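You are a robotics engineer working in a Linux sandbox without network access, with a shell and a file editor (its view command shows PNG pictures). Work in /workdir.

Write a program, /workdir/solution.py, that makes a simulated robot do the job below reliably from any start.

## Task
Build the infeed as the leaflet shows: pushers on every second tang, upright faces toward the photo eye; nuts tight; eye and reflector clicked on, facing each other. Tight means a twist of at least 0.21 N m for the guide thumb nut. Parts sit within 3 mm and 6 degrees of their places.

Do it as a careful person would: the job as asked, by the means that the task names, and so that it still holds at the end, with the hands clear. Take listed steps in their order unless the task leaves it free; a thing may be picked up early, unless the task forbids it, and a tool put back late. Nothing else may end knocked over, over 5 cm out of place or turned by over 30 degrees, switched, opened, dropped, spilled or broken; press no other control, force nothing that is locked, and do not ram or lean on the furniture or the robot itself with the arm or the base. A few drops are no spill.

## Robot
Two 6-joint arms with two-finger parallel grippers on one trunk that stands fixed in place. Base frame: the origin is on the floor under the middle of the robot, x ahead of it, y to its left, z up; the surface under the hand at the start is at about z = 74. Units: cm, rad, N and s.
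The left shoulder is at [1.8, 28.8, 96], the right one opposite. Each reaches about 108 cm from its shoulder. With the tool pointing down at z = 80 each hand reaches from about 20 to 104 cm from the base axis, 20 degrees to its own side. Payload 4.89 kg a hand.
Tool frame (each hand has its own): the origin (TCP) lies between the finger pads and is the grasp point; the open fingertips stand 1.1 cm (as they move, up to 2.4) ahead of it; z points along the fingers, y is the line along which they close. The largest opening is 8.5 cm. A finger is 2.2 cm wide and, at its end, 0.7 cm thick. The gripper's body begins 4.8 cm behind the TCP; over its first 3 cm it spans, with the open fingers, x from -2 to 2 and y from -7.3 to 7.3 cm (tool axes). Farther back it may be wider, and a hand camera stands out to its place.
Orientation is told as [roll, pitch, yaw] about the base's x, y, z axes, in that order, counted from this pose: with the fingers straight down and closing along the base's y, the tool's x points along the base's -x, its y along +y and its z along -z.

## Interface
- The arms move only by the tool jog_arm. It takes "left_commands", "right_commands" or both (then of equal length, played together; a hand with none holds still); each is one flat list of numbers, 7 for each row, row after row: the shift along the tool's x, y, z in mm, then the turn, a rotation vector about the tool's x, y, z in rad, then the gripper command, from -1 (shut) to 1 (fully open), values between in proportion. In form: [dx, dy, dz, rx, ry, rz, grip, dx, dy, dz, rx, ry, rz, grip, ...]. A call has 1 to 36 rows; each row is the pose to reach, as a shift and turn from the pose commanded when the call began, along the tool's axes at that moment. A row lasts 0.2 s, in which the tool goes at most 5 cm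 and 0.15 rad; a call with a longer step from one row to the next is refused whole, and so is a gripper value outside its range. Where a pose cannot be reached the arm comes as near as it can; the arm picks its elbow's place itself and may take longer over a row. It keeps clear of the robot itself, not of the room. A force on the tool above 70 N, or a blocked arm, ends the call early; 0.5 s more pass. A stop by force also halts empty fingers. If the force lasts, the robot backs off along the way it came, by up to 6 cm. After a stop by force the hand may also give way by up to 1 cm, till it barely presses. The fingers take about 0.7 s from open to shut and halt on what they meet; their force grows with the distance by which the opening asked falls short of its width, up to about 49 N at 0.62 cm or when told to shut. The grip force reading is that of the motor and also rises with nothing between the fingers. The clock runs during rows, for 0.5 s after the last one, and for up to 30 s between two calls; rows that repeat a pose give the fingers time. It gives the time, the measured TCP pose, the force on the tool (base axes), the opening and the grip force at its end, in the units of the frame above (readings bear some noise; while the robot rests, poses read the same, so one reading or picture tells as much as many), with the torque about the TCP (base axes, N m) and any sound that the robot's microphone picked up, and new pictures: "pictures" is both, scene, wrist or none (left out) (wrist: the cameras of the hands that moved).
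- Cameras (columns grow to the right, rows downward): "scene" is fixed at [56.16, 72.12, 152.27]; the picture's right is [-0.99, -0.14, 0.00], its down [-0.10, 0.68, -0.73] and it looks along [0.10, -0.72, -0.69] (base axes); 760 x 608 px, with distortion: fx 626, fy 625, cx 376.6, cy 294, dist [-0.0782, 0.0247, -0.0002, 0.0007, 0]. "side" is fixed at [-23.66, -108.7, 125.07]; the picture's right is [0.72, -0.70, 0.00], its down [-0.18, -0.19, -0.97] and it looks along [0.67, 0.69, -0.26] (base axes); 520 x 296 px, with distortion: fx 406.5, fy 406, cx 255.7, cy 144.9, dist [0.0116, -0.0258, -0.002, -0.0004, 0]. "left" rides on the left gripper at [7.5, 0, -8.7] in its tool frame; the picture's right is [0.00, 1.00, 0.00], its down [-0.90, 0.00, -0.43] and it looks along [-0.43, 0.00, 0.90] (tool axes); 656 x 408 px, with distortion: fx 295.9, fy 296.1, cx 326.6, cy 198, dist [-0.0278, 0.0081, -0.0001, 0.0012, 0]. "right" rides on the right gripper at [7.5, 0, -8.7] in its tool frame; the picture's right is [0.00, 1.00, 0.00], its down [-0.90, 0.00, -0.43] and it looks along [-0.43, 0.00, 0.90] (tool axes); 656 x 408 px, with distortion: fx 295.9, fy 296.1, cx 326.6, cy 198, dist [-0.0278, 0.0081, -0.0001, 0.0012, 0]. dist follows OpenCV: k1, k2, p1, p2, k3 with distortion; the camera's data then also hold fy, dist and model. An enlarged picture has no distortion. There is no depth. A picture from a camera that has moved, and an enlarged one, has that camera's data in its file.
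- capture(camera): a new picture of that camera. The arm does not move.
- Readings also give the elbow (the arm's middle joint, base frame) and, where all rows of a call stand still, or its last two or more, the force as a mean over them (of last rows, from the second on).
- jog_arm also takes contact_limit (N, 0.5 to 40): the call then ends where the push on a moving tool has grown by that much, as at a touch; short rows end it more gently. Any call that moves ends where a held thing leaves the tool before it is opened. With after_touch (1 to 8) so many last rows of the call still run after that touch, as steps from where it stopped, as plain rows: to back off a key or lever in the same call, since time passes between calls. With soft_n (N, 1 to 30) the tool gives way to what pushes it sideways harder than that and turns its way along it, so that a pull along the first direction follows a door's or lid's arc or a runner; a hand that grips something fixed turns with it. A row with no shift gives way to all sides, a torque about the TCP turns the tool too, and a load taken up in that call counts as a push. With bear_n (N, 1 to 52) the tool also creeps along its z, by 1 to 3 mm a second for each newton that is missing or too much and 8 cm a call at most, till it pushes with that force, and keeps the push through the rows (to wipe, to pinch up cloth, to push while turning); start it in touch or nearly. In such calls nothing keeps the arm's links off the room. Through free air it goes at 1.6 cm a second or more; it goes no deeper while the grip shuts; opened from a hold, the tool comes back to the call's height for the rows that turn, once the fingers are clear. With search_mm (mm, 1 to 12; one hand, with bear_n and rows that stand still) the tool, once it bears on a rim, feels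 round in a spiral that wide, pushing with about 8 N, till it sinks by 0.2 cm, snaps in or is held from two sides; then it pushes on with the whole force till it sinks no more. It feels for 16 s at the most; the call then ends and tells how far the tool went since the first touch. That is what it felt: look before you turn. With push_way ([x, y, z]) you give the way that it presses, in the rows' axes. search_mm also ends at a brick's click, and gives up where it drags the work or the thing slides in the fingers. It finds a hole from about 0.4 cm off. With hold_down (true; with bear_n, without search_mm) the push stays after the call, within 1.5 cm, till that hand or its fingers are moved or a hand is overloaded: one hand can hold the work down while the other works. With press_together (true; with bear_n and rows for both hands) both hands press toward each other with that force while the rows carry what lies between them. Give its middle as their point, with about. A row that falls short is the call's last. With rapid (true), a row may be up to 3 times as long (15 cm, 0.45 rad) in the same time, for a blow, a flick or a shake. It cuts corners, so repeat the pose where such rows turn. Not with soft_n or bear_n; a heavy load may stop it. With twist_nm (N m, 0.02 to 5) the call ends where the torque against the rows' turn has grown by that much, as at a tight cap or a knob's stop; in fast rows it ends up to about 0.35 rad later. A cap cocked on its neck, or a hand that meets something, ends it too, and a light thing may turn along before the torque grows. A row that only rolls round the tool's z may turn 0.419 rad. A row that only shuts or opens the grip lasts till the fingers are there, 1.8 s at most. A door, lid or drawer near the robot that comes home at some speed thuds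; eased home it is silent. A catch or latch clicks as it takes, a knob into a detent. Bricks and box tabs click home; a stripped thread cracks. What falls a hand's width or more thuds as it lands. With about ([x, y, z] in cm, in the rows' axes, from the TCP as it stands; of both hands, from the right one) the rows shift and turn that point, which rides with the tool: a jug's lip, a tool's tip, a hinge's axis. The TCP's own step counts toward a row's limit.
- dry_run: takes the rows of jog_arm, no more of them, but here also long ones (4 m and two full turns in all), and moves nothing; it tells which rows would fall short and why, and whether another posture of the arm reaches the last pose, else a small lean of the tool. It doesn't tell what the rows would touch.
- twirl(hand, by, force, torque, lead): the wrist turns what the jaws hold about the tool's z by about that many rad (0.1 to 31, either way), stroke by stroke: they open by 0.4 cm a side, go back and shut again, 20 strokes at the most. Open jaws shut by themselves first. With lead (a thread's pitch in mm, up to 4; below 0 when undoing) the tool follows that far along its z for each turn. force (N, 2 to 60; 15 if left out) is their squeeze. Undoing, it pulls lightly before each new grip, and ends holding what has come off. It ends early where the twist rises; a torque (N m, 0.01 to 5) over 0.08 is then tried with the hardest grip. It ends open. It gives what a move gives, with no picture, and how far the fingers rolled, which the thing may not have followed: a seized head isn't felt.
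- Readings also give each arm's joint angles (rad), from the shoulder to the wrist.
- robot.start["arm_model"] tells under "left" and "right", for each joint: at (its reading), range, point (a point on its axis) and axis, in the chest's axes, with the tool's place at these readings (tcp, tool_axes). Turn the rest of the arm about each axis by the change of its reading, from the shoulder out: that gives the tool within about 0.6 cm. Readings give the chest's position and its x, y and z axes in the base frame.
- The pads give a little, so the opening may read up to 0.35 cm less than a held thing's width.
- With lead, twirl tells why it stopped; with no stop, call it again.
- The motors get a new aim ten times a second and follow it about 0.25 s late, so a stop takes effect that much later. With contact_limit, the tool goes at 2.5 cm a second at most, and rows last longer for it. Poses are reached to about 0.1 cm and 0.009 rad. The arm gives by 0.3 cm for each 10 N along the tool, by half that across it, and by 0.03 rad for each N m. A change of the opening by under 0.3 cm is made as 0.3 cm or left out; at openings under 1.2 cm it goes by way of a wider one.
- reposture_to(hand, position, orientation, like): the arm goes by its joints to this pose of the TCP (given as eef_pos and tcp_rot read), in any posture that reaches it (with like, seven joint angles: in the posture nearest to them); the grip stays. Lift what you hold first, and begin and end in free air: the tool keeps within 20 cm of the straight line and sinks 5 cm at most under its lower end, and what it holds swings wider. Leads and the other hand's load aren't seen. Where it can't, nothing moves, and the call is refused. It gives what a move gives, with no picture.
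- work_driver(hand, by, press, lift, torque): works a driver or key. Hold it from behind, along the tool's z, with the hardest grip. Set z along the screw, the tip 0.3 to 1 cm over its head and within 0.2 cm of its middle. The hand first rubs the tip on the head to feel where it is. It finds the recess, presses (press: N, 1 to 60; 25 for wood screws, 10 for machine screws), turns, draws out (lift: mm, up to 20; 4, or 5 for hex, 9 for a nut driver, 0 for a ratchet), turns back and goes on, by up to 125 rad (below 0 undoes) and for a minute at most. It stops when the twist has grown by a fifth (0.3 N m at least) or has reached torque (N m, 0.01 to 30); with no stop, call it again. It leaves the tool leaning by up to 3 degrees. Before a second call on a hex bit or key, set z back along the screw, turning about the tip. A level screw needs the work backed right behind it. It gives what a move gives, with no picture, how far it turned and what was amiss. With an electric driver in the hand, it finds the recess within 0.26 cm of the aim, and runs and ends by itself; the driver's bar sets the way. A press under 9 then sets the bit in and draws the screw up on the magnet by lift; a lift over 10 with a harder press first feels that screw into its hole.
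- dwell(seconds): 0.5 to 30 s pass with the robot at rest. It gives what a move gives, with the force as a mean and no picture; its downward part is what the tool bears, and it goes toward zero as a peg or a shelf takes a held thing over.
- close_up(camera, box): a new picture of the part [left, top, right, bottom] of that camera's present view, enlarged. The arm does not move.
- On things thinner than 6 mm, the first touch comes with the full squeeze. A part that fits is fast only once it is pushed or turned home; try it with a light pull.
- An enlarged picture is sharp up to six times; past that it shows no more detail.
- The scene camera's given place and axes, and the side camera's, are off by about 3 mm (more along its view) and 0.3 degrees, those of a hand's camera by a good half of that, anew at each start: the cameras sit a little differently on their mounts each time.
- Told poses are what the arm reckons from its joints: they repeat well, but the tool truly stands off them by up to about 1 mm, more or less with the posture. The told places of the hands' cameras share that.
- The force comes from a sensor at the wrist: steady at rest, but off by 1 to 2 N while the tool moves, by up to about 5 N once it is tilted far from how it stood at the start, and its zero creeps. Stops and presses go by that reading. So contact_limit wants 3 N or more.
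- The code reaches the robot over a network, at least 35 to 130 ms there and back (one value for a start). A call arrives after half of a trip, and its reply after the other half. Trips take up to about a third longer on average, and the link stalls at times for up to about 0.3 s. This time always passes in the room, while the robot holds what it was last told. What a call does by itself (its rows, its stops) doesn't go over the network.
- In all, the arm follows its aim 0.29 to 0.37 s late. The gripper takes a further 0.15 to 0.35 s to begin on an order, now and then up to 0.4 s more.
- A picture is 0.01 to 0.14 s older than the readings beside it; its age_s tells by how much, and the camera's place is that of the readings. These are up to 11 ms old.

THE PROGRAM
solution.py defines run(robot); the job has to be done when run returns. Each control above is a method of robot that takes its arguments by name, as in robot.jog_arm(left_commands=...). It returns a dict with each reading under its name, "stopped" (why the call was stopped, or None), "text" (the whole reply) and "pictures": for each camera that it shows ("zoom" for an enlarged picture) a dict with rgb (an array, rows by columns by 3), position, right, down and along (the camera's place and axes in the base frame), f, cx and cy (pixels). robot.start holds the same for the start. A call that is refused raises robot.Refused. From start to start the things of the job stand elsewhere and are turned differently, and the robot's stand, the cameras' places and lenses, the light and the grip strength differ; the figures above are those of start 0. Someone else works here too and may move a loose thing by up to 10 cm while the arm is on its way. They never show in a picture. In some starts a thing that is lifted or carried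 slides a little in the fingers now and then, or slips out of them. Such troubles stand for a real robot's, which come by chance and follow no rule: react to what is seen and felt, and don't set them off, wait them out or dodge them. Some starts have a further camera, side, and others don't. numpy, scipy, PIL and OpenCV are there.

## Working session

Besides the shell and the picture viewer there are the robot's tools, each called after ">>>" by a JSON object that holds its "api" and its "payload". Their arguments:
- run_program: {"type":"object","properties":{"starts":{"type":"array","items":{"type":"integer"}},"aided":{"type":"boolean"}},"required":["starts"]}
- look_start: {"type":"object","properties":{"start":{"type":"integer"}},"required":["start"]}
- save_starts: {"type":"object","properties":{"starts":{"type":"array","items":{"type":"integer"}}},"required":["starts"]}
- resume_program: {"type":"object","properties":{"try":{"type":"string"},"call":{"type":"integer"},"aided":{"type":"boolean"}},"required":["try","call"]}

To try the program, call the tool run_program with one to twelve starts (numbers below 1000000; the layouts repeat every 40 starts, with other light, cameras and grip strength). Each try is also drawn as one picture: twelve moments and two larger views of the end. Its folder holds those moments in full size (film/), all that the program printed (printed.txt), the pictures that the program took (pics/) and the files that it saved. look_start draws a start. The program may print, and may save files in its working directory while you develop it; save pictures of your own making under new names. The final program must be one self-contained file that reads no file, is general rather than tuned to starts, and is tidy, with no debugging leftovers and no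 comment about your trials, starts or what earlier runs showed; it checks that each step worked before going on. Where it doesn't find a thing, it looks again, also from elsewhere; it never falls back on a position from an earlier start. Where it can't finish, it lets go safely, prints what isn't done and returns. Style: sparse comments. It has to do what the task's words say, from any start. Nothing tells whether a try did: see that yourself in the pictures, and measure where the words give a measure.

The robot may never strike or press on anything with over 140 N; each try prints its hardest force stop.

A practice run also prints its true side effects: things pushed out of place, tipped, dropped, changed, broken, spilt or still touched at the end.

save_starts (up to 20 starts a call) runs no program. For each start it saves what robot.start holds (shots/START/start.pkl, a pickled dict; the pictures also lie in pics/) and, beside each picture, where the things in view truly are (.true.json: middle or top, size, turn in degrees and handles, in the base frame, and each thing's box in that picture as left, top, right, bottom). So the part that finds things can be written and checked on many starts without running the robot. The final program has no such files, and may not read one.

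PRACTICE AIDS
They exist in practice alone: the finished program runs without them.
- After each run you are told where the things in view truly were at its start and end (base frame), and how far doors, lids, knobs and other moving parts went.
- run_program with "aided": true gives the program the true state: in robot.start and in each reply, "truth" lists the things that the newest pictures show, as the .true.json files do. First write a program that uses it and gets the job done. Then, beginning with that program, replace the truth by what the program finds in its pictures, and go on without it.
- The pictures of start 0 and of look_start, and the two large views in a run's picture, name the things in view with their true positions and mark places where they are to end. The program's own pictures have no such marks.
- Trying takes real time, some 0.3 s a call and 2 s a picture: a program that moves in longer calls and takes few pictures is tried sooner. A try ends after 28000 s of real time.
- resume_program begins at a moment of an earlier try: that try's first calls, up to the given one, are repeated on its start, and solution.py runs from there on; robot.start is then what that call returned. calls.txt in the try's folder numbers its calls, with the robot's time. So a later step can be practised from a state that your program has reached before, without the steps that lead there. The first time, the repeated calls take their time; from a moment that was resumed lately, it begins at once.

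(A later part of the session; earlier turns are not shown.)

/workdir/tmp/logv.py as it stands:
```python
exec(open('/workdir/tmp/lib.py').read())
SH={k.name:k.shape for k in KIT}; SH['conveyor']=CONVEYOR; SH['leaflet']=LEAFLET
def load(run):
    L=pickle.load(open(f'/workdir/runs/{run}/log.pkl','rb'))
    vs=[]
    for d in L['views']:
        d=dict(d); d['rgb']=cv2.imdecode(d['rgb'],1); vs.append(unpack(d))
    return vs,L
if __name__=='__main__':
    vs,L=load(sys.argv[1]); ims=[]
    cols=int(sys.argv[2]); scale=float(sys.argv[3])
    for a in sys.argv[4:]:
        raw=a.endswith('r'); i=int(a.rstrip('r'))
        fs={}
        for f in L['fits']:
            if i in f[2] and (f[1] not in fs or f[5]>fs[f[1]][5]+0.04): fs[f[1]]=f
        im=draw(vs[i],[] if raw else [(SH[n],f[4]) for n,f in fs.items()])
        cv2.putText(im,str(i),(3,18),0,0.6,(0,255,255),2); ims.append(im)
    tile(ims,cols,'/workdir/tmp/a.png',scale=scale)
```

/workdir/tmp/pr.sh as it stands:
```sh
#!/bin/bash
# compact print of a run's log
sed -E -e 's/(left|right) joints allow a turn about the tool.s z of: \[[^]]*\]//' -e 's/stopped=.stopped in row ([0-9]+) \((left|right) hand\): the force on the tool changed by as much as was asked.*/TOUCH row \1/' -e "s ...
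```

```bash
cd /workdir && for s in 5 6 13; do echo == $s; tmp/pr.sh 011_start$s | grep -v ' fit \|twirl.*None\|grip [1-9]\|grip 0.0' | sed -E 's/ slide \[0. 0. 0.\]//; s/\{.hand.*\} //; s/stopped=.the twist[^f]*for. //; s/\| stopped.*//' | awk '/^(LEFT|RISE)/{printf " %s",$0;next}{printf "\n%s",$0}' | cut -c1-200; done
```

```text
== 5

#33 t52 MOVE pusher left [80.25  8.88 76.28] s1.00 -> [78.99 -4.52 78.18] final w1.6 open3.2 lean 0,0 cost 0.0 LEFT 0.01 RISE 0.15
#53 t88 MOVE pusher right [65.76 -0.57 76.28] s1.07 -> [79.01  3.1  78.18] final w1.6 open3.2 lean 0,0 cost 0.0 LEFT -0.00 RISE 1.03
#73 t119 MOVE pusher right [ 67.89 -28.87  76.28] s0.96 -> [ 78.96 -12.14  78.18] final w1.6 open3.2 lean 0,0 cost 0.0 LEFT -0.00 RISE 0.19
#98 t153 MOVE pusher right [69.64 -5.67 76.28] s1.09 -> [ 78.93 -19.76  78.18] final w1.6 open2.6 lean 0,0 cost 0.3 LEFT -0.00 RISE 0.18
#118 t182 MOVE wear strip right [70.41 17.54 74.59] s1.08 -> [82.47 -8.34 78.4 ] final w4.8 open6.4 lean 0,0 cost 0.0 LEFT -0.06 RISE 0.02
#135 t207 MOVE wear strip left [71.04 26.15 74.59] s1.05 -> [75.47 -8.31 78.4 ] final w4.8 open6.4 lean 0,0 cost 0.0 LEFT -0.07 RISE 0.05
#153 t236 MOVE side guide right [ 73.82 -56.06  75.03] s0.87 -> [75.47 -8.31 79.59] final w0.4 open2.0 lean 0,0 cost 0.0 LEFT 0.09 RISE 0.24
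#172 t268 MOVE side guide right [ 70.87 -36.73  75.03] s0.87 -> [82.47 -8.34 79.59] final w0.4 open2.0 lean 0,0 cost 0.0 LEFT 0.15 RISE 0.13
#189 t298 MOVE thumb nut right [ 90.53 -16.26  75.59] s1.07 -> [ 82.44 -16.84  79.96] final w2.8 open4.4 lean 0,0 cost 0.0
   #204 jog_arm {'contact_limit': 8} tcp [ 82.38 -16.81  85.34] F [0.5 0.7 1.9] gap 2.79 TOUCH row 7 LEFT 0.87
   #207 twirl tcp [ 82.58 -16.74  84.67] F [0.1 0.  0.2] gap 4.16 fingers rolled: 3.979 | strokes: 4  LEFT 0.20 RISE -0.12
#211 t471 MOVE thumb nut right [ 60.06 -24.88  75.59] s1.12 -> [82.5   0.16 79.96] final w2.8 open4.4 lean 0,0 cost 0.0
   #226 jog_arm {'contact_limit': 8} tcp [82.52  0.14 85.31] F [0.7 0.4 1.3] gap 2.79 TOUCH row 7 LEFT 0.91
   #229 twirl tcp [82.49  0.22 84.71] F [0.5 0.6 0.3] gap 4.16 fingers rolled: 4.8 | strokes: 4  LEFT 0.31 RISE -0.02
#233 t679 MOVE thumb nut left [57.76  3.9  75.59] s1.20 -> [75.5   0.19 79.96] final w2.8 open4.4 lean 0,0 cost 0.0
   #249 jog_arm {'contact_limit': 8} tcp [75.49  0.26 85.24] F [-2.2 -2.7  1.5] gap 2.79 TOUCH row 7 LEFT 0.87
   #252 twirl tcp [75.48  0.22 84.6 ] F [-0.8 -1.5  0. ] gap 4.16 fingers rolled: 5.009 | strokes: 4  LEFT 0.23 RISE -0.00
#256 t866 MOVE thumb nut right [ 62.24 -18.32  75.59] s1.08 -> [ 75.44 -16.81  79.96] final w2.8 open4.4 lean 0,0 cost 0.0
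   #272 jog_arm {'contact_limit': 8} tcp [ 75.53 -16.81  85.28] F [0.  0.8 2.2] gap 2.79 TOUCH row 6 LEFT 0.87
   #275 twirl tcp [ 75.46 -16.81  84.67] F [0.5 0.4 0.5] gap 4.16 fingers rolled: 3.665 | strokes: 4  LEFT 0.26 RISE 0.06
#279 t1053 MOVE photo eye right [ 75.56 -28.99  75.18] s1.06 -> [ 57.1  -24.46  75.18] staging w3.6 open5.2 lean 0,0 cost 10.4
   #292 jog_arm {'contact_limit': 4} tcp [ 56.45 -26.23  77.17] F [0.6 0.9 1.7] gap 3.61 TOUCH row 9
#294 t1079 MOVE photo eye right [ 56.91 -26.25  75.18] s1.05 -> [ 60.09 -23.17  74.  ] staging w3.6 open5.2 lean 45,45 cost 7.4
   #303 jog_arm {} tcp [ 57.1  -27.81  87.73] F [-0.7 -1.4  1.5] gap 0.0 stopped='stopped in row 6 (right hand): the held thing left the tool; the commanded pose is now the measured one'  
Trying again: the right arm was stopped on its way: stopped in row 6 (right hand): the held thing left the tool; the commanded pose is now the measured one
#309 t1100 MOVE photo eye right [ 58.67 -29.59  75.18] s1.09 -> [ 57.07 -26.16  74.  ] staging w3.6 open5.2 lean 45,45 cost 7.4
Trying again: the photo eye is not between the fingers
#322 t1118 MOVE photo eye right [ 64.02 -25.5   75.18] s1.15 -> [ 60.09 -23.17  74.  ] staging w3.6 open5.2 lean 45,45 cost 7.4
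   #336 jog_arm {'contact_limit': 4} tcp [ 59.16 -22.06  77.9 ] F [2.4 1.2 1.1] gap 3.61 TOUCH row 9
#338 t1146 MOVE photo eye right [ 59.92 -23.26  75.8 ] s1.08 -> [ 82.92 -24.54  79.66] final w2.4 open4.0 lean 0,0 cost 0.0 LEFT 0.15
   #354 jog_arm {'bear_n': 48, } tcp [ 82.94 -24.51  83.43] F [-13.6   0.1  47.4] gap 2.4 stopped=None  | heard: snap LEFT -0.02 RISE 0.09
#358 t1175 MOVE reflector right [ 89.36 -28.76  75.06] s1.12 -> [ 56.74 -26.25  74.  ] staging w2.4 open4.0 lean 37,52 cost 7.0
   #371 jog_arm {'contact_limit': 4} tcp [ 58.63 -26.29  77.54] F [0.7 0.  1.9] gap 2.4 TOUCH row 9
#373 t1202 MOVE reflector right [ 56.91 -26.25  75.8 ] s1.10 -> [ 74.92 -24.51  79.66] final w2.4 open4.0 lean 0,0 cost 0.0 LEFT 0.06
   #389 jog_arm {'bear_n': 48, } tcp [ 74.9  -24.51  83.44] F [-12.8  -2.2  49.1] gap 2.4 stopped=None  | heard: snap LEFT -0.11 RISE -0.02
real time 1231 cpu 28
== 6

#33 t53 MOVE pusher left [52.17 12.07 76.28] s1.07 -> [73.99  5.28 78.18] final w1.6 open3.2 lean 0,0 cost 0.0 LEFT -0.06 RISE 0.21
#55 t87 MOVE pusher left [63.94 18.06 76.28] s1.11 -> [74.   12.9  78.18] final w1.6 open3.2 lean 0,0 cost 0.0 LEFT 0.05 RISE 0.22
#76 t122 MOVE pusher left [64.54 27.39 76.28] s1.05 -> [74.01 20.52 78.18] final w1.6 open3.2 lean 0,0 slide [-0.6 -0.   0. ] cost 0.9 LEFT -0.02 RISE 0.14
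#95 t158 MOVE pusher left [65.11  9.79 76.28] s1.13 -> [74.02 28.14 78.18] final w1.6 open2.2 lean 0,0 cost 1.2 LEFT 0.00 RISE 0.14
#114 t186 MOVE wear strip left [68.98 59.07 74.59] s1.08 -> [77.5  16.71 78.4 ] final w4.8 open6.4 lean 0,0 cost 0.0 LEFT -0.00 RISE 0.14
#132 t212 MOVE wear strip left [64.38 39.11 74.59] s1.05 -> [70.5  16.72 78.4 ] final w4.8 open6.4 lean 0,0 cost 0.0 LEFT -0.02 RISE 0.13
#149 t238 MOVE side guide left [ 56.51 -27.39  75.03] s0.88 -> [77.5  16.71 79.59] final w0.4 open2.0 lean 0,0 cost 0.0 LEFT 0.10 RISE 0.25
#167 t267 MOVE side guide right [ 93.1  -16.77  75.03] s0.91 -> [70.5  16.72 79.59] final w0.4 open2.0 lean 0,0 cost 0.0 LEFT 0.13 RISE 0.17
#185 t298 MOVE thumb nut right [66.64 -7.42 75.59] s1.12 -> [77.49  8.21 79.96] final w2.8 open4.4 lean 0,0 cost 0.0
   #200 jog_arm {'contact_limit': 8} tcp [77.49  8.16 85.41] F [ 0.5 -0.5  0.1] gap 2.79 TOUCH row 4 LEFT 0.89
   #203 twirl tcp [77.52  8.2  84.9 ] F [ 0.3  0.1 -0.8] gap 4.15 fingers rolled: 1.065 | strokes: 3  LEFT 0.38 RISE 0.00
#207 t459 MOVE thumb nut left [52.95 24.58 75.59] s1.05 -> [70.52 25.22 79.96] final w2.8 open4.4 lean 0,0 cost 0.0
Trying again: the thumb nut is not between the fingers
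#219 t476 MOVE thumb nut left [74.62 -6.91 75.59] s1.10 -> [70.52 25.22 79.96] final w2.8 open4.4 lean 0,0 cost 0.0
   #235 jog_arm {'contact_limit': 8} tcp [70.58 25.24 85.34] F [ 1.1 -0.6 -1.2] gap 2.75 TOUCH row 4 LEFT 0.97
   #238 twirl tcp [70.52 25.2  84.88] F [ 0.  -0.8  0.6] gap 4.15 fingers rolled: 4.485 | strokes: 4  LEFT 0.51 RISE 0.19
#242 t693 MOVE thumb nut left [60.13 22.97 75.59] s1.05 -> [77.52 25.21 79.96] final w2.8 open4.4 lean 0,0 cost 0.0
   #257 jog_arm {'contact_limit': 8} tcp [77.53 25.2  85.33] F [-0.3 -0.4  1.1] gap 2.79 TOUCH row 7 LEFT 0.84
   #260 twirl tcp [77.51 25.21 84.88] F [-0.3 -0.1  0.1] gap 4.15 fingers rolled: 6.65 | strokes: 5  LEFT 0.39 RISE -0.03
#264 t883 MOVE thumb nut right [56.96 15.41 75.59] s1.08 -> [70.49  8.22 79.96] final w2.8 open4.4 lean 0,0 cost 0.0
   #281 jog_arm {'contact_limit': 8} tcp [70.5   8.2  85.27] F [0.8 0.1 0.4] gap 2.79 TOUCH row 5 LEFT 0.82
   #284 twirl tcp [70.47  8.16 84.76] F [ 0.3 -0.5 -0.4] gap 4.15 fingers rolled: 1.484 | strokes: 3  LEFT 0.31 RISE 0.08
#288 t1055 MOVE photo eye right [59.37 -5.67 75.18] s1.15 -> [52.16 -4.25 74.  ] staging w3.6 open5.2 lean 45,45 cost 7.4
   #301 jog_arm {'contact_limit': 4} tcp [51.94 -2.85 77.88] F [ 3.7  4.9 -2.2] gap 3.6 TOUCH row 9
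#303 t1078 MOVE photo eye right [51.97 -4.25 75.8 ] s1.11 -> [77.98  0.5  79.66] final w2.4 open4.0 lean 0,0 cost 0.0
Trying again: the photo eye is not between the fingers
#315 t1095 MOVE photo eye right [52.   -4.43 75.18] s0.77 -> [52.16 -7.25 74.  ] staging w3.6 open5.2 lean 52,38 cost 7.4
#331 t1121 MOVE photo eye right [51.97 -7.25 75.8 ] s0.73 -> [77.98  0.5  79.66] final w2.4 open4.0 lean 0,0 cost 0.0
Trying again: the photo eye is no longer where it was
real time 1129 cpu 25
Traceback (most recent call last):
  File "solution.py", line 1444, in carry_out
    move = self.take(move)
  File "solution.py", line 1338, in take
    self.inspect(arm, part)
    ~~~~~~~~~~~~^^^^^^^^^^^
  File "solution.py", line 1289, in inspect
    raise Trouble(f"the {kind.name} is no longer where it was")
<run_path>.Trouble: the photo eye is no longer where it was

During handling of the above exception, another exception occurred:

Traceback (most recent call last):
  File "solution.py", line 1560, in run
    _run(robot)
    ~~~~^^^^^^^
  File "solution.py", line 1500, in run
    job.build()
    ~~~~~~~~~^^
  File "solution.py", line 1492, in build
    self.carry_out(move)
    ~~~~~~~~~~~~~~^^^^^^
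  File "solution.py", line 1550, in carry_out
    return _carry(self, m)
  File "solution.py", line 1454, in carry_out
    self.recover(move)
    ~~~~~~~~~~~~^^^^^^
  File "solution.py", line 1435, in recover
    self.let_go(arm, max(arm.opening, arm.gap + 1.0))
    ~~~~~~~~~~~^^^^^^^^^^^^^^^^^^^^^^^^^^^^^^^^^^^^^^
  File "solution.py", line 1377, in let_go
    arm.grip(opening)
    ~~~~~~~~^^^^^^^^^
  File "solution.py", line 1529, in grip
    _grip(self, o); print(f"   #{LOG['n']} grip {o:.1f} -> gap {self.gap} {self.read('finger_force')} F {np.array(self.read('force'))}")
    ~~~~~^^^^^^^^^
  File "solution.py", line 902, in grip
    self.move(opening=opening, hold=2)
    ~~~~~~~~~^^^^^^^^^^^^^^^^^^^^^^^^^
  File "solution.py", line 896, in move
    stopped = self.call("jog_arm", aim, **{f"{self.hand}_commands": list(map(float, rows))}, **options)["stopped"]
              ~~~~~~~~~^^^^^^^^^^^^^^^^^^^^^^^^^^^^^^^^^^^^^^^^^^^^^^^^^^^^^^^^^^^^^^^^^^^^^^^^^^^^^^^^
  File "solution.py", line 1520, in call
    r = _call(self, control, aim, **k); LOG['n'] += 1
  File "solution.py", line 862, in call
    reply = getattr(self.robot, control)(**arguments)
Refused: 1.24 is not a number from -1 to 1
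== 13

#33 t50 MOVE pusher left [53.37 -2.48 76.28] s0.94 -> [74.    2.83 78.18] final w1.6 open3.2 lean 0,0 cost 0.0 LEFT 0.02 RISE 0.15
#52 t82 MOVE pusher right [58.94  7.77 76.28] s1.01 -> [74.   10.45 78.18] final w1.6 open3.2 lean 0,0 cost 0.0 LEFT 0.02 RISE 0.16
#73 t117 MOVE pusher right [ 78.76 -25.47  76.28] s1.09 -> [73.99 -4.79 78.18] final w1.6 open3.2 lean 0,0 cost 0.0
   #84 jog_arm {'contact_limit': 8} tcp [74.03 -4.38 85.53] F [ 0.  -2.   0.3] gap 1.6 TOUCH row 5
Trying again: the pusher met something over its place
   #88 jog_arm {'contact_limit': 6} tcp [ 78.83 -25.43  80.54] F [ 0.  -0.1  0.9] gap 1.6 TOUCH row 5
#92 t147 MOVE pusher right [62.87 21.47 76.28] s1.14 -> [73.99 -4.79 78.18] final w1.6 open3.2 lean 0,0 cost 0.0
   #107 jog_arm {'contact_limit': 8} tcp [74.04 -4.79 83.77] F [-1.4 -1.4  0.5] gap 1.6 TOUCH row 6
   #108 jog_arm {'bear_n': 10, 'search_mm': 4, } tcp [73.98 -4.77 82.51] F [ 0.  -0.2  1.4] gap 1.6 stopped='stopped in row 10 (right hand): it sank and bears again, or is held from two sides; the com
#112 t175 MOVE pusher right [ 78.06 -25.49  76.28] s1.17 -> [74.01 18.07 78.18] final w1.6 open3.2 lean 0,0 cost 0.5 LEFT -0.03 RISE 0.18
#131 t203 MOVE wear strip left [76.69 44.19 74.59] s1.09 -> [77.5   6.64 78.4 ] final w4.8 open6.4 lean 0,0 cost 0.0 LEFT -0.04 RISE 0.08
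#150 t233 MOVE wear strip left [62.45 28.65 74.59] s1.12 -> [70.5   6.64 78.4 ] final w4.8 open6.4 lean 0,0 cost 0.0 LEFT -0.00 RISE 0.03
#167 t259 MOVE side guide right [ 57.81 -37.97  75.03] s1.05 -> [70.5   6.64 79.59] final w0.4 open2.0 lean 0,0 cost 0.0 LEFT 0.09 RISE 0.12
#186 t290 MOVE side guide right [ 95.78 -24.64  75.03] s1.02 -> [77.5   6.64 79.59] final w0.4 open2.0 lean 0,0 cost 0.4 LEFT 0.07 RISE 0.24
#203 t318 MOVE thumb nut right [ 72.7  -17.89  75.59] s1.05 -> [77.49 -1.86 79.96] final w2.8 open4.4 lean 0,0 cost 0.0
   #218 jog_arm {'contact_limit': 8} tcp [77.55 -1.87 85.33] F [ 0.4 -0.4  0.9] gap 2.76 TOUCH row 7 LEFT 0.86
   #221 twirl tcp [77.5  -1.89 84.8 ] F [ 0.  -0.5  0.3] gap 4.16 fingers rolled: 5.393 | strokes: 4  LEFT 0.33 RISE 0.05
#225 t481 MOVE thumb nut right [62.42 -2.29 75.59] s1.06 -> [70.5  15.14 79.96] final w2.8 open4.4 lean 0,0 cost 0.0
   #240 jog_arm {'contact_limit': 8} tcp [70.53 15.1  85.34] F [ 0.1 -1.   1.1] gap 2.76 TOUCH row 7 LEFT 0.89
   #243 twirl tcp [70.53 15.13 84.72] F [ 0.6 -0.7  0.5] gap 4.16 fingers rolled: 3.962 | strokes: 4  LEFT 0.27 RISE 0.05
#247 t683 MOVE thumb nut left [58.86 13.31 75.59] s1.11 -> [77.5  15.14 79.96] final w2.8 open4.4 lean 0,0 cost 0.0
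   #263 jog_arm {'contact_limit': 8} tcp [77.5  15.27 85.38] F [-0.4 -0.5  2. ] gap 2.8 TOUCH row 7 LEFT 0.88
   #266 twirl tcp [77.5  15.14 84.96] F [-0.4 -0.5  0.8] gap 4.16 fingers rolled: 4.957 | strokes: 4  LEFT 0.46 RISE -0.13
#270 t867 MOVE thumb nut right [64.49  8.95 75.59] s1.04 -> [70.49 -1.86 79.96] final w2.8 open4.4 lean 0,0 cost 0.0
   #286 jog_arm {'contact_limit': 8} tcp [70.51 -1.89 85.42] F [ 0.1 -1.5  0.6] gap 2.8 TOUCH row 5 LEFT 0.88
   #289 twirl tcp [70.53 -1.87 85.01] F [ 0.1 -1.   0. ] gap 4.16 fingers rolled: 5.306 | strokes: 4  LEFT 0.47 RISE 0.04
#293 t1044 MOVE photo eye right [59.84 -8.89 75.18] s1.14 -> [ 52.18 -11.35  74.  ] staging w3.6 open5.2 lean 45,45 cost 7.4
Trying again: the photo eye is not between the fingers
#304 t1057 MOVE photo eye right [57.51 -3.82 75.18] s1.01 -> [52.18 -2.35 74.  ] staging w3.6 open5.2 lean 52,38 cost 7.4
Trying again: the photo eye is not between the fingers
#315 t1069 MOVE photo eye right [57.52 -3.82 75.18] s1.05 -> [52.18 -5.35 74.  ] staging w3.6 open5.2 lean 45,45 cost 7.4
   #329 jog_arm {'contact_limit': 4} tcp [52.04 -3.91 78.  ] F [-1.2 -2.3  0.2] gap 3.6 TOUCH row 9
#331 t1095 MOVE photo eye right [51.99 -5.35 75.8 ] s1.14 -> [77.99 -9.56 79.66] final w2.4 open4.0 lean 0,0 cost 0.0 LEFT 0.14
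   #348 jog_arm {'bear_n': 48, } tcp [78.02 -9.61 83.46] F [-10.   -3.8  47.4] gap 2.4 stopped=None  | heard: snap LEFT -0.01 RISE 0.09
#352 t1129 MOVE reflector left [ 64.05 -15.7   75.06] s1.05 -> [ 56.78 -14.35  74.88] staging w2.4 open4.0 lean 0,0 cost 7.1
   #369 jog_arm {'contact_limit': 4} tcp [ 54.75 -14.41  76.73] F [ 0.3 -1.6  2.3] gap 2.4 TOUCH row 10
#371 t1165 MOVE reflector right [ 54.99 -14.35  75.06] s1.18 -> [ 54.99 -14.53  74.  ] staging w2.4 open4.0 lean 37,52 cost 7.0
   #387 jog_arm {'contact_limit': 4} tcp [ 55.01 -12.65  77.67] F [-1.  -2.7 -0.7] gap 2.4 TOUCH row 9
#389 t1199 MOVE reflector right [ 54.99 -14.35  75.8 ] s1.21 -> [69.99 -9.56 79.66] final w2.4 open4.0 lean 0,0 cost 0.0 LEFT 0.09
   #406 jog_arm {'bear_n': 48, } tcp [70.02 -9.62 83.44] F [-8.6 -5.3 48.9] gap 2.4 stopped=None  | heard: snap LEFT -0.04 RISE 0.06
real time 1234 cpu 27
```

View /workdir/runs/011_start0/film.png

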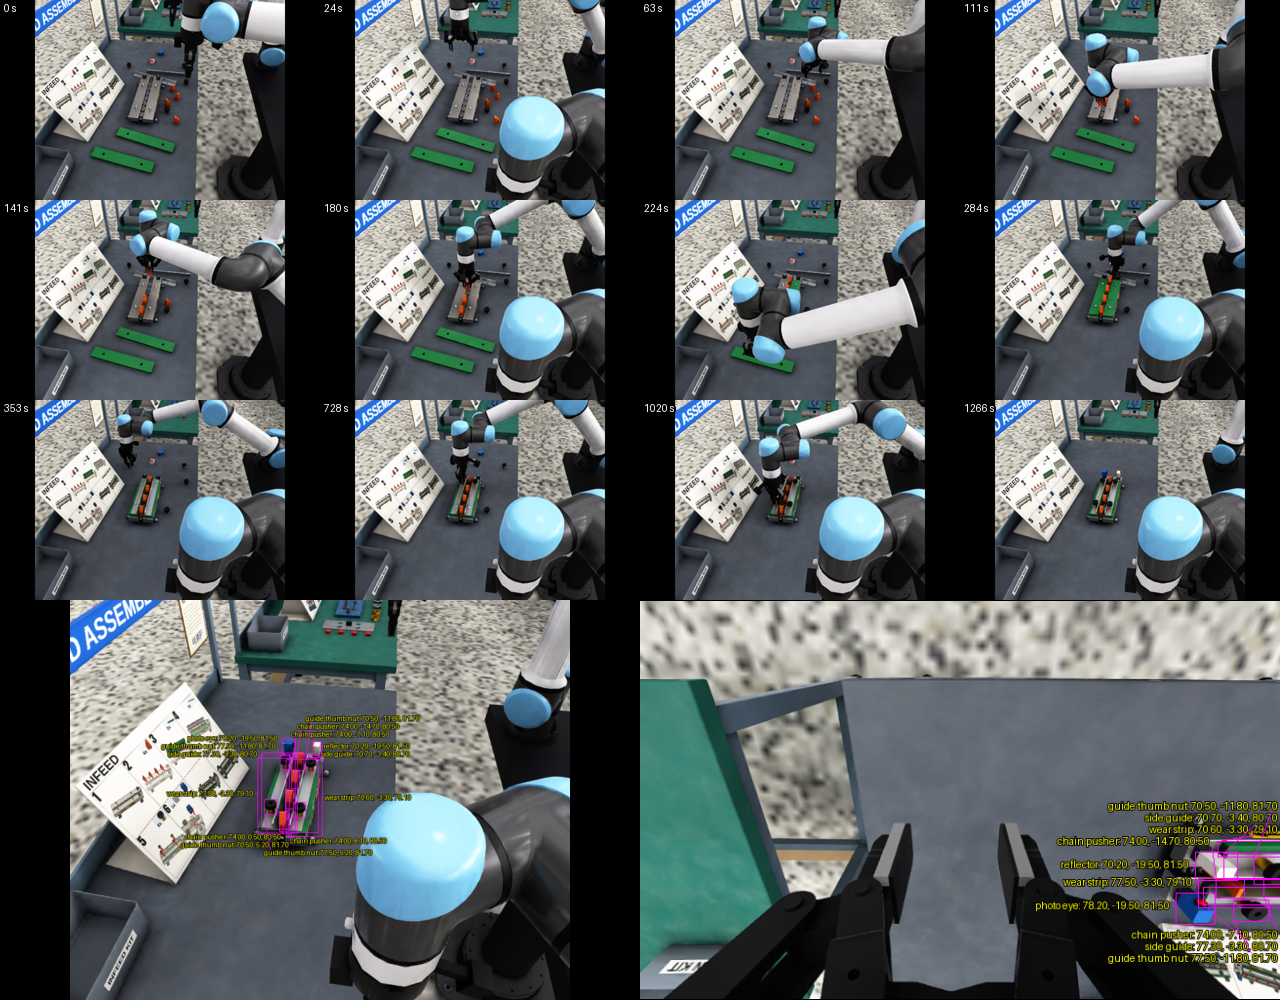

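```bash
cd /workdir && tmp/pr.sh 011_start13 | sed -n '/^#73 /,/^#112 /p;/^#293 /,/^#331 /p' | cut -c1-330; echo; tmp/pr.sh 011_start6 | sed -n '/^#288 /,/^real/p' | cut -c1-200;  tmp/pr.sh 011_start5 | sed -n '/^#294 /,/^#322/p' | cut -c1-200
```

```text
#73 t117 MOVE pusher right [ 78.76 -25.47  76.28] s1.09 -> [73.99 -4.79 78.18] final w1.6 open3.2 lean 0,0 slide [0. 0. 0.] cost 0.0
     fit inspect pusher v[34, 35] d[0.08 0.05 0.  ] r[ 0.   0.  -1.3] s0.85 n228
     fit take pusher v[36] d[0.02 0.01 0.  ] r[ 0.   0.  -0.5] s0.90 n96
   #80 grip 0.0 -> gap 1.6 40.8 F [ 0.  -0.2  0.4]
     fit sight_in_hand pusher v[37] d[-0.13 -0.04  0.  ] r[ 0. -0. -0.] s0.37 n49
     fit sight_in_hand pusher v[37] d[-0.03 -0.03  0.54] r[-0.  11.3  0. ] s0.56 n66
     fit sight_in_hand pusher v[37] d[0.89 0.02 1.6 ] r[  0.  -23.3  -0. ] s0.58 n70
   #84 jog_arm {'contact_limit': 8} tcp [74.03 -4.38 85.53] F [ 0.  -2.   0.3] gap 1.6 TOUCH row 5
Trying again: the pusher met something over its place
   #88 jog_arm {'contact_limit': 6} tcp [ 78.83 -25.43  80.54] F [ 0.  -0.1  0.9] gap 1.6 TOUCH row 5
   #89 grip 3.2 -> gap 3.2 0.1 F [-0.2 -0.3  0.5]
#92 t147 MOVE pusher right [62.87 21.47 76.28] s1.14 -> [73.99 -4.79 78.18] final w1.6 open3.2 lean 0,0 slide [0. 0. 0.] cost 0.0
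     fit inspect pusher v[39, 40] d[-0.03  0.04  0.  ] r[ 0.   0.  -0.2] s0.78 n180
     fit take pusher v[41] d[0.01 0.   0.  ] r[0.  0.  0.7] s0.86 n99
   #99 grip 0.0 -> gap 1.6 40.5 F [ 0.1 -0.3  0.6]
     fit sight_in_hand pusher v[42] d[ 0.15 -0.03 -0.  ] r[-0. -0.  0.] s0.84 n88
     fit sight_in_hand pusher v[42] d[ 0.01 -0.03  0.27] r[0.  0.3 0. ] s0.90 n49
     fit sight_in_hand pusher v[43] d[ 0.15 -0.04 -0.  ] r[-0.  0.  0.] s0.83 n88
     fit sight_in_hand pusher v[43] d[ 0.08 -0.03  0.15] r[ 0.  -0.2 -0. ] s0.91 n91
     fit seen_conveyor conveyor v[44] d[ 0.06 -0.04  0.04] r[0. 0. 0.] s0.75 n398
   #107 jog_arm {'contact_limit': 8} tcp [74.04 -4.79 83.77] F [-1.4 -1.4  0.5] gap 1.6 TOUCH row 6
   #108 jog_arm {'bear_n': 10, 'search_mm': 4, } tcp [73.98 -4.77 82.51] F [ 0.  -0.2  1.4] gap 1.6 stopped='stopped in row 10 (right hand): it sank and bears again, or is held from two sides; the commanded pose is now the measured one'  | the right tool went since the first touch: [-0.08, -0.01, -1.28] | stopped in row 10 (righ
LEFT 0.21
   #109 grip 3.2 -> gap 3.2 0.0 F [-0.3 -0.1  0.7]
     fit seen_conveyor conveyor v[45] d[ 0.05 -0.02  0.03] r[0. 0. 0.] s0.77 n566
     fit rise_over_place pusher v[46] d[-0.05 -0.03  0.21] r[0. 0. 0.] s0.88 n105
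RISE 0.21
#112 t175 MOVE pusher right [ 78.06 -25.49  76.28] s1.17 -> [74.01 18.07 78.18] final w1.6 open3.2 lean 0,0 slide [0. 0. 0.] cost 0.5
#293 t1044 MOVE photo eye right [59.84 -8.89 75.18] s1.14 -> [ 52.18 -11.35  74.  ] staging w3.6 open5.2 lean 45,45 slide [0. 0. 0.] cost 7.4
     fit inspect photo eye v[111, 112] d[-0.04 -0.02  0.  ] r[-0.  -0.  -0.2] s0.84 n322
     fit take photo eye v[113] d[-0.01  0.02  0.  ] r[ 0.   0.  -0.3] s0.02 n126
Trying again: the photo eye is not between the fingers
   #301 grip 6.2 -> gap 6.2 0.2 F [-1.1 -2.2 -0.8]
#304 t1057 MOVE photo eye right [57.51 -3.82 75.18] s1.01 -> [52.18 -2.35 74.  ] staging w3.6 open5.2 lean 52,38 slide [0. 0. 0.] cost 7.4
     fit inspect photo eye v[115, 116] d[-0.02  0.01  0.  ] r[-0.  -0.  -0.1] s0.67 n322
     fit take photo eye v[117] d[ 0.26 -0.05  0.  ] r[ 0.  -0.  -7.8] s0.56 n96
Trying again: the photo eye is not between the fingers
   #312 grip 6.2 -> gap 6.2 0.0 F [-0.1 -2.   2.2]
#315 t1069 MOVE photo eye right [57.52 -3.82 75.18] s1.05 -> [52.18 -5.35 74.  ] staging w3.6 open5.2 lean 45,45 slide [0. 0. 0.] cost 7.4
     fit inspect photo eye v[119, 120] d[0.03 0.   0.  ] r[-0.  -0.  -0.2] s0.84 n322
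     fit take photo eye v[121] d[0.01 0.   0.  ] r[ 0.  -0.  -0.1] s0.84 n127
   #322 grip 0.0 -> gap 3.6 40.5 F [-1.2 -2.2 -1.4]
     fit sight_in_hand photo eye v[122] d[ 0.02 -0.03 -0.  ] r[-0.  0.  0.] s0.92 n96
     fit sight_in_hand photo eye v[122] d[ 0.02 -0.03 -0.01] r[ 0.   0.1 -0. ] s0.92 n96
   #329 jog_arm {'contact_limit': 4} tcp [52.04 -3.91 78.  ] F [-1.2 -2.3  0.2] gap 3.6 TOUCH row 9
   #330 grip 5.2 -> gap 5.16 0.1 F [-1.2 -2.8 -0.4]
#331 t1095 MOVE photo eye right [51.99 -5.35 75.8 ] s1.14 -> [77.99 -9.56 79.66] final w2.4 open4.0 lean 0,0 slide [0. 0. 0.] cost 0.0

#288 t1055 MOVE photo eye right [59.37 -5.67 75.18] s1.15 -> [52.16 -4.25 74.  ] staging w3.6 open5.2 lean 45,45 slide [0. 0. 0.] cost 7.4
     fit inspect photo eye v[112, 113] d[-0.03 -0.03  0.  ] r[ 0.  -0.  -0.2] s0.81 n322
     fit take photo eye v[114] d[ 0.02 -0.03  0.  ] r[-0.   0.  -0.2] s0.86 n126
   #295 grip 0.0 -> gap 3.6 48.5 F [ 0.4 -3.  -0.3]
     fit sight_in_hand photo eye v[115] d[ 0.01  0.03 -0.  ] r[-0. -0.  0.] s0.92 n98
     fit sight_in_hand photo eye v[115] d[ 0.02  0.03 -0.02] r[-0.  -0.1  0. ] s0.92 n98
   #301 jog_arm {'contact_limit': 4} tcp [51.94 -2.85 77.88] F [ 3.7  4.9 -2.2] gap 3.6 TOUCH row 9
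   #302 grip 5.2 -> gap 5.27 0.1 F [ 3.3  5.2 -2.7]
#303 t1078 MOVE photo eye right [51.97 -4.25 75.8 ] s1.11 -> [77.98  0.5  79.66] final w2.4 open4.0 lean 0,0 slide [0. 0. 0.] cost 0.0
     fit inspect photo eye v[116, 117] d[-0.05  0.02  0.  ] r[ 0.   0.  -0.9] s0.75 n324
     fit take photo eye v[118] d[ 0.05 -0.08  0.  ] r[0.  0.  2.8] s0.75 n150
Trying again: the photo eye is not between the fingers
   #312 grip 5.0 -> gap 5.0 0.0 F [ 0.1  0.1 -0.2]
#315 t1095 MOVE photo eye right [52.   -4.43 75.18] s0.77 -> [52.16 -7.25 74.  ] staging w3.6 open5.2 lean 52,38 slide [0. 0. 0.] cost 7.4
     fit inspect photo eye v[120, 121] d[-0.14 -0.33  0.  ] r[-0.   0.  -3.1] s0.43 n320
     fit take photo eye v[122] d[ 0.13 -0.15  0.  ] r[ 0. -0.  5.] s0.45 n97
   #323 grip 0.0 -> gap 3.6 49.1 F [ 3.3  6.2 -3.3]
     fit sight_in_hand photo eye v[123] d[-0.03 -0.02  0.  ] r[ 0. -0.  0.] s0.68 n62
     fit sight_in_hand photo eye v[123] d[ 0.03 -0.01 -0.1 ] r[ 0.   0.6 -0. ] s0.69 n62
   #330 grip 5.2 -> gap 5.17 0.1 F [-0.8 -3.8 -0.4]
#331 t1121 MOVE photo eye right [51.97 -7.25 75.8 ] s0.73 -> [77.98  0.5  79.66] final w2.4 open4.0 lean 0,0 slide [0. 0. 0.] cost 0.0
     fit inspect photo eye v[124, 125] d[ 0.17 -0.19  0.  ] r[0.  0.  3.7] s0.39 n304
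Trying again: the photo eye is no longer where it was
real time 1129 cpu 25
#294 t1079 MOVE photo eye right [ 56.91 -26.25  75.18] s1.05 -> [ 60.09 -23.17  74.  ] staging w3.6 open5.2 lean 45,45 slide [0. 0. 0.] cost 7.4
     fit inspect photo eye v[114, 115] d[-0.02  0.02  0.  ] r[ 0.   0.  -0.3] s0.79 n322
     fit take photo eye v[116] d[-0.    0.01  0.  ] r[ 0.   0.  -0.2] s0.84 n126
   #301 grip 0.0 -> gap 3.61 39.8 F [ 0.3 -0.6  3. ]
   #303 jog_arm {} tcp [ 57.1  -27.81  87.73] F [-0.7 -1.4  1.5] gap 0.0 stopped='stopped in row 6 (right hand): the held thing left the tool; the commanded pose is now the measured one'  | stopped in
Trying again: the right arm was stopped on its way: stopped in row 6 (right hand): the held thing left the tool; the commanded pose is now the measured one
   #305 grip 1.0 -> gap 0.99 0.0 F [ 0.1 -1.1  1.6]
#309 t1100 MOVE photo eye right [ 58.67 -29.59  75.18] s1.09 -> [ 57.07 -26.16  74.  ] staging w3.6 open5.2 lean 45,45 slide [0. 0. 0.] cost 7.4
     fit inspect photo eye v[118, 119] d[0.06 0.09 0.  ] r[-0.  -0.   0.6] s0.79 n322
     fit take photo eye v[120] d[ 0.06 -0.07  0.  ] r[0.  0.  0.8] s0.05 n126
Trying again: the photo eye is not between the fingers
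   #318 grip 6.2 -> gap 6.25 0.1 F [ 0.  -1.2  2.5]
#322 t1118 MOVE photo eye right [ 64.02 -25.5   75.18] s1.15 -> [ 60.09 -23.17  74.  ] staging w3.6 open5.2 lean 45,45 slide [0. 0. 0.] cost 7.4
```

```bash
cd /workdir && python tmp/logv.py 011_start13 3 0.66 36 37r 42 115 116 117 && cp tmp/a.png tmp/b.png && python tmp/logv.py 011_start6 3 0.66 117 118 119r 121 122 123 && python -c "
import cv2,numpy as np
cv2.imwrite('tmp/a.png',np.vstack([cv2.imread('tmp/b.png'),cv2.imread('tmp/a.png')]))"
```

```text
(no output)
```

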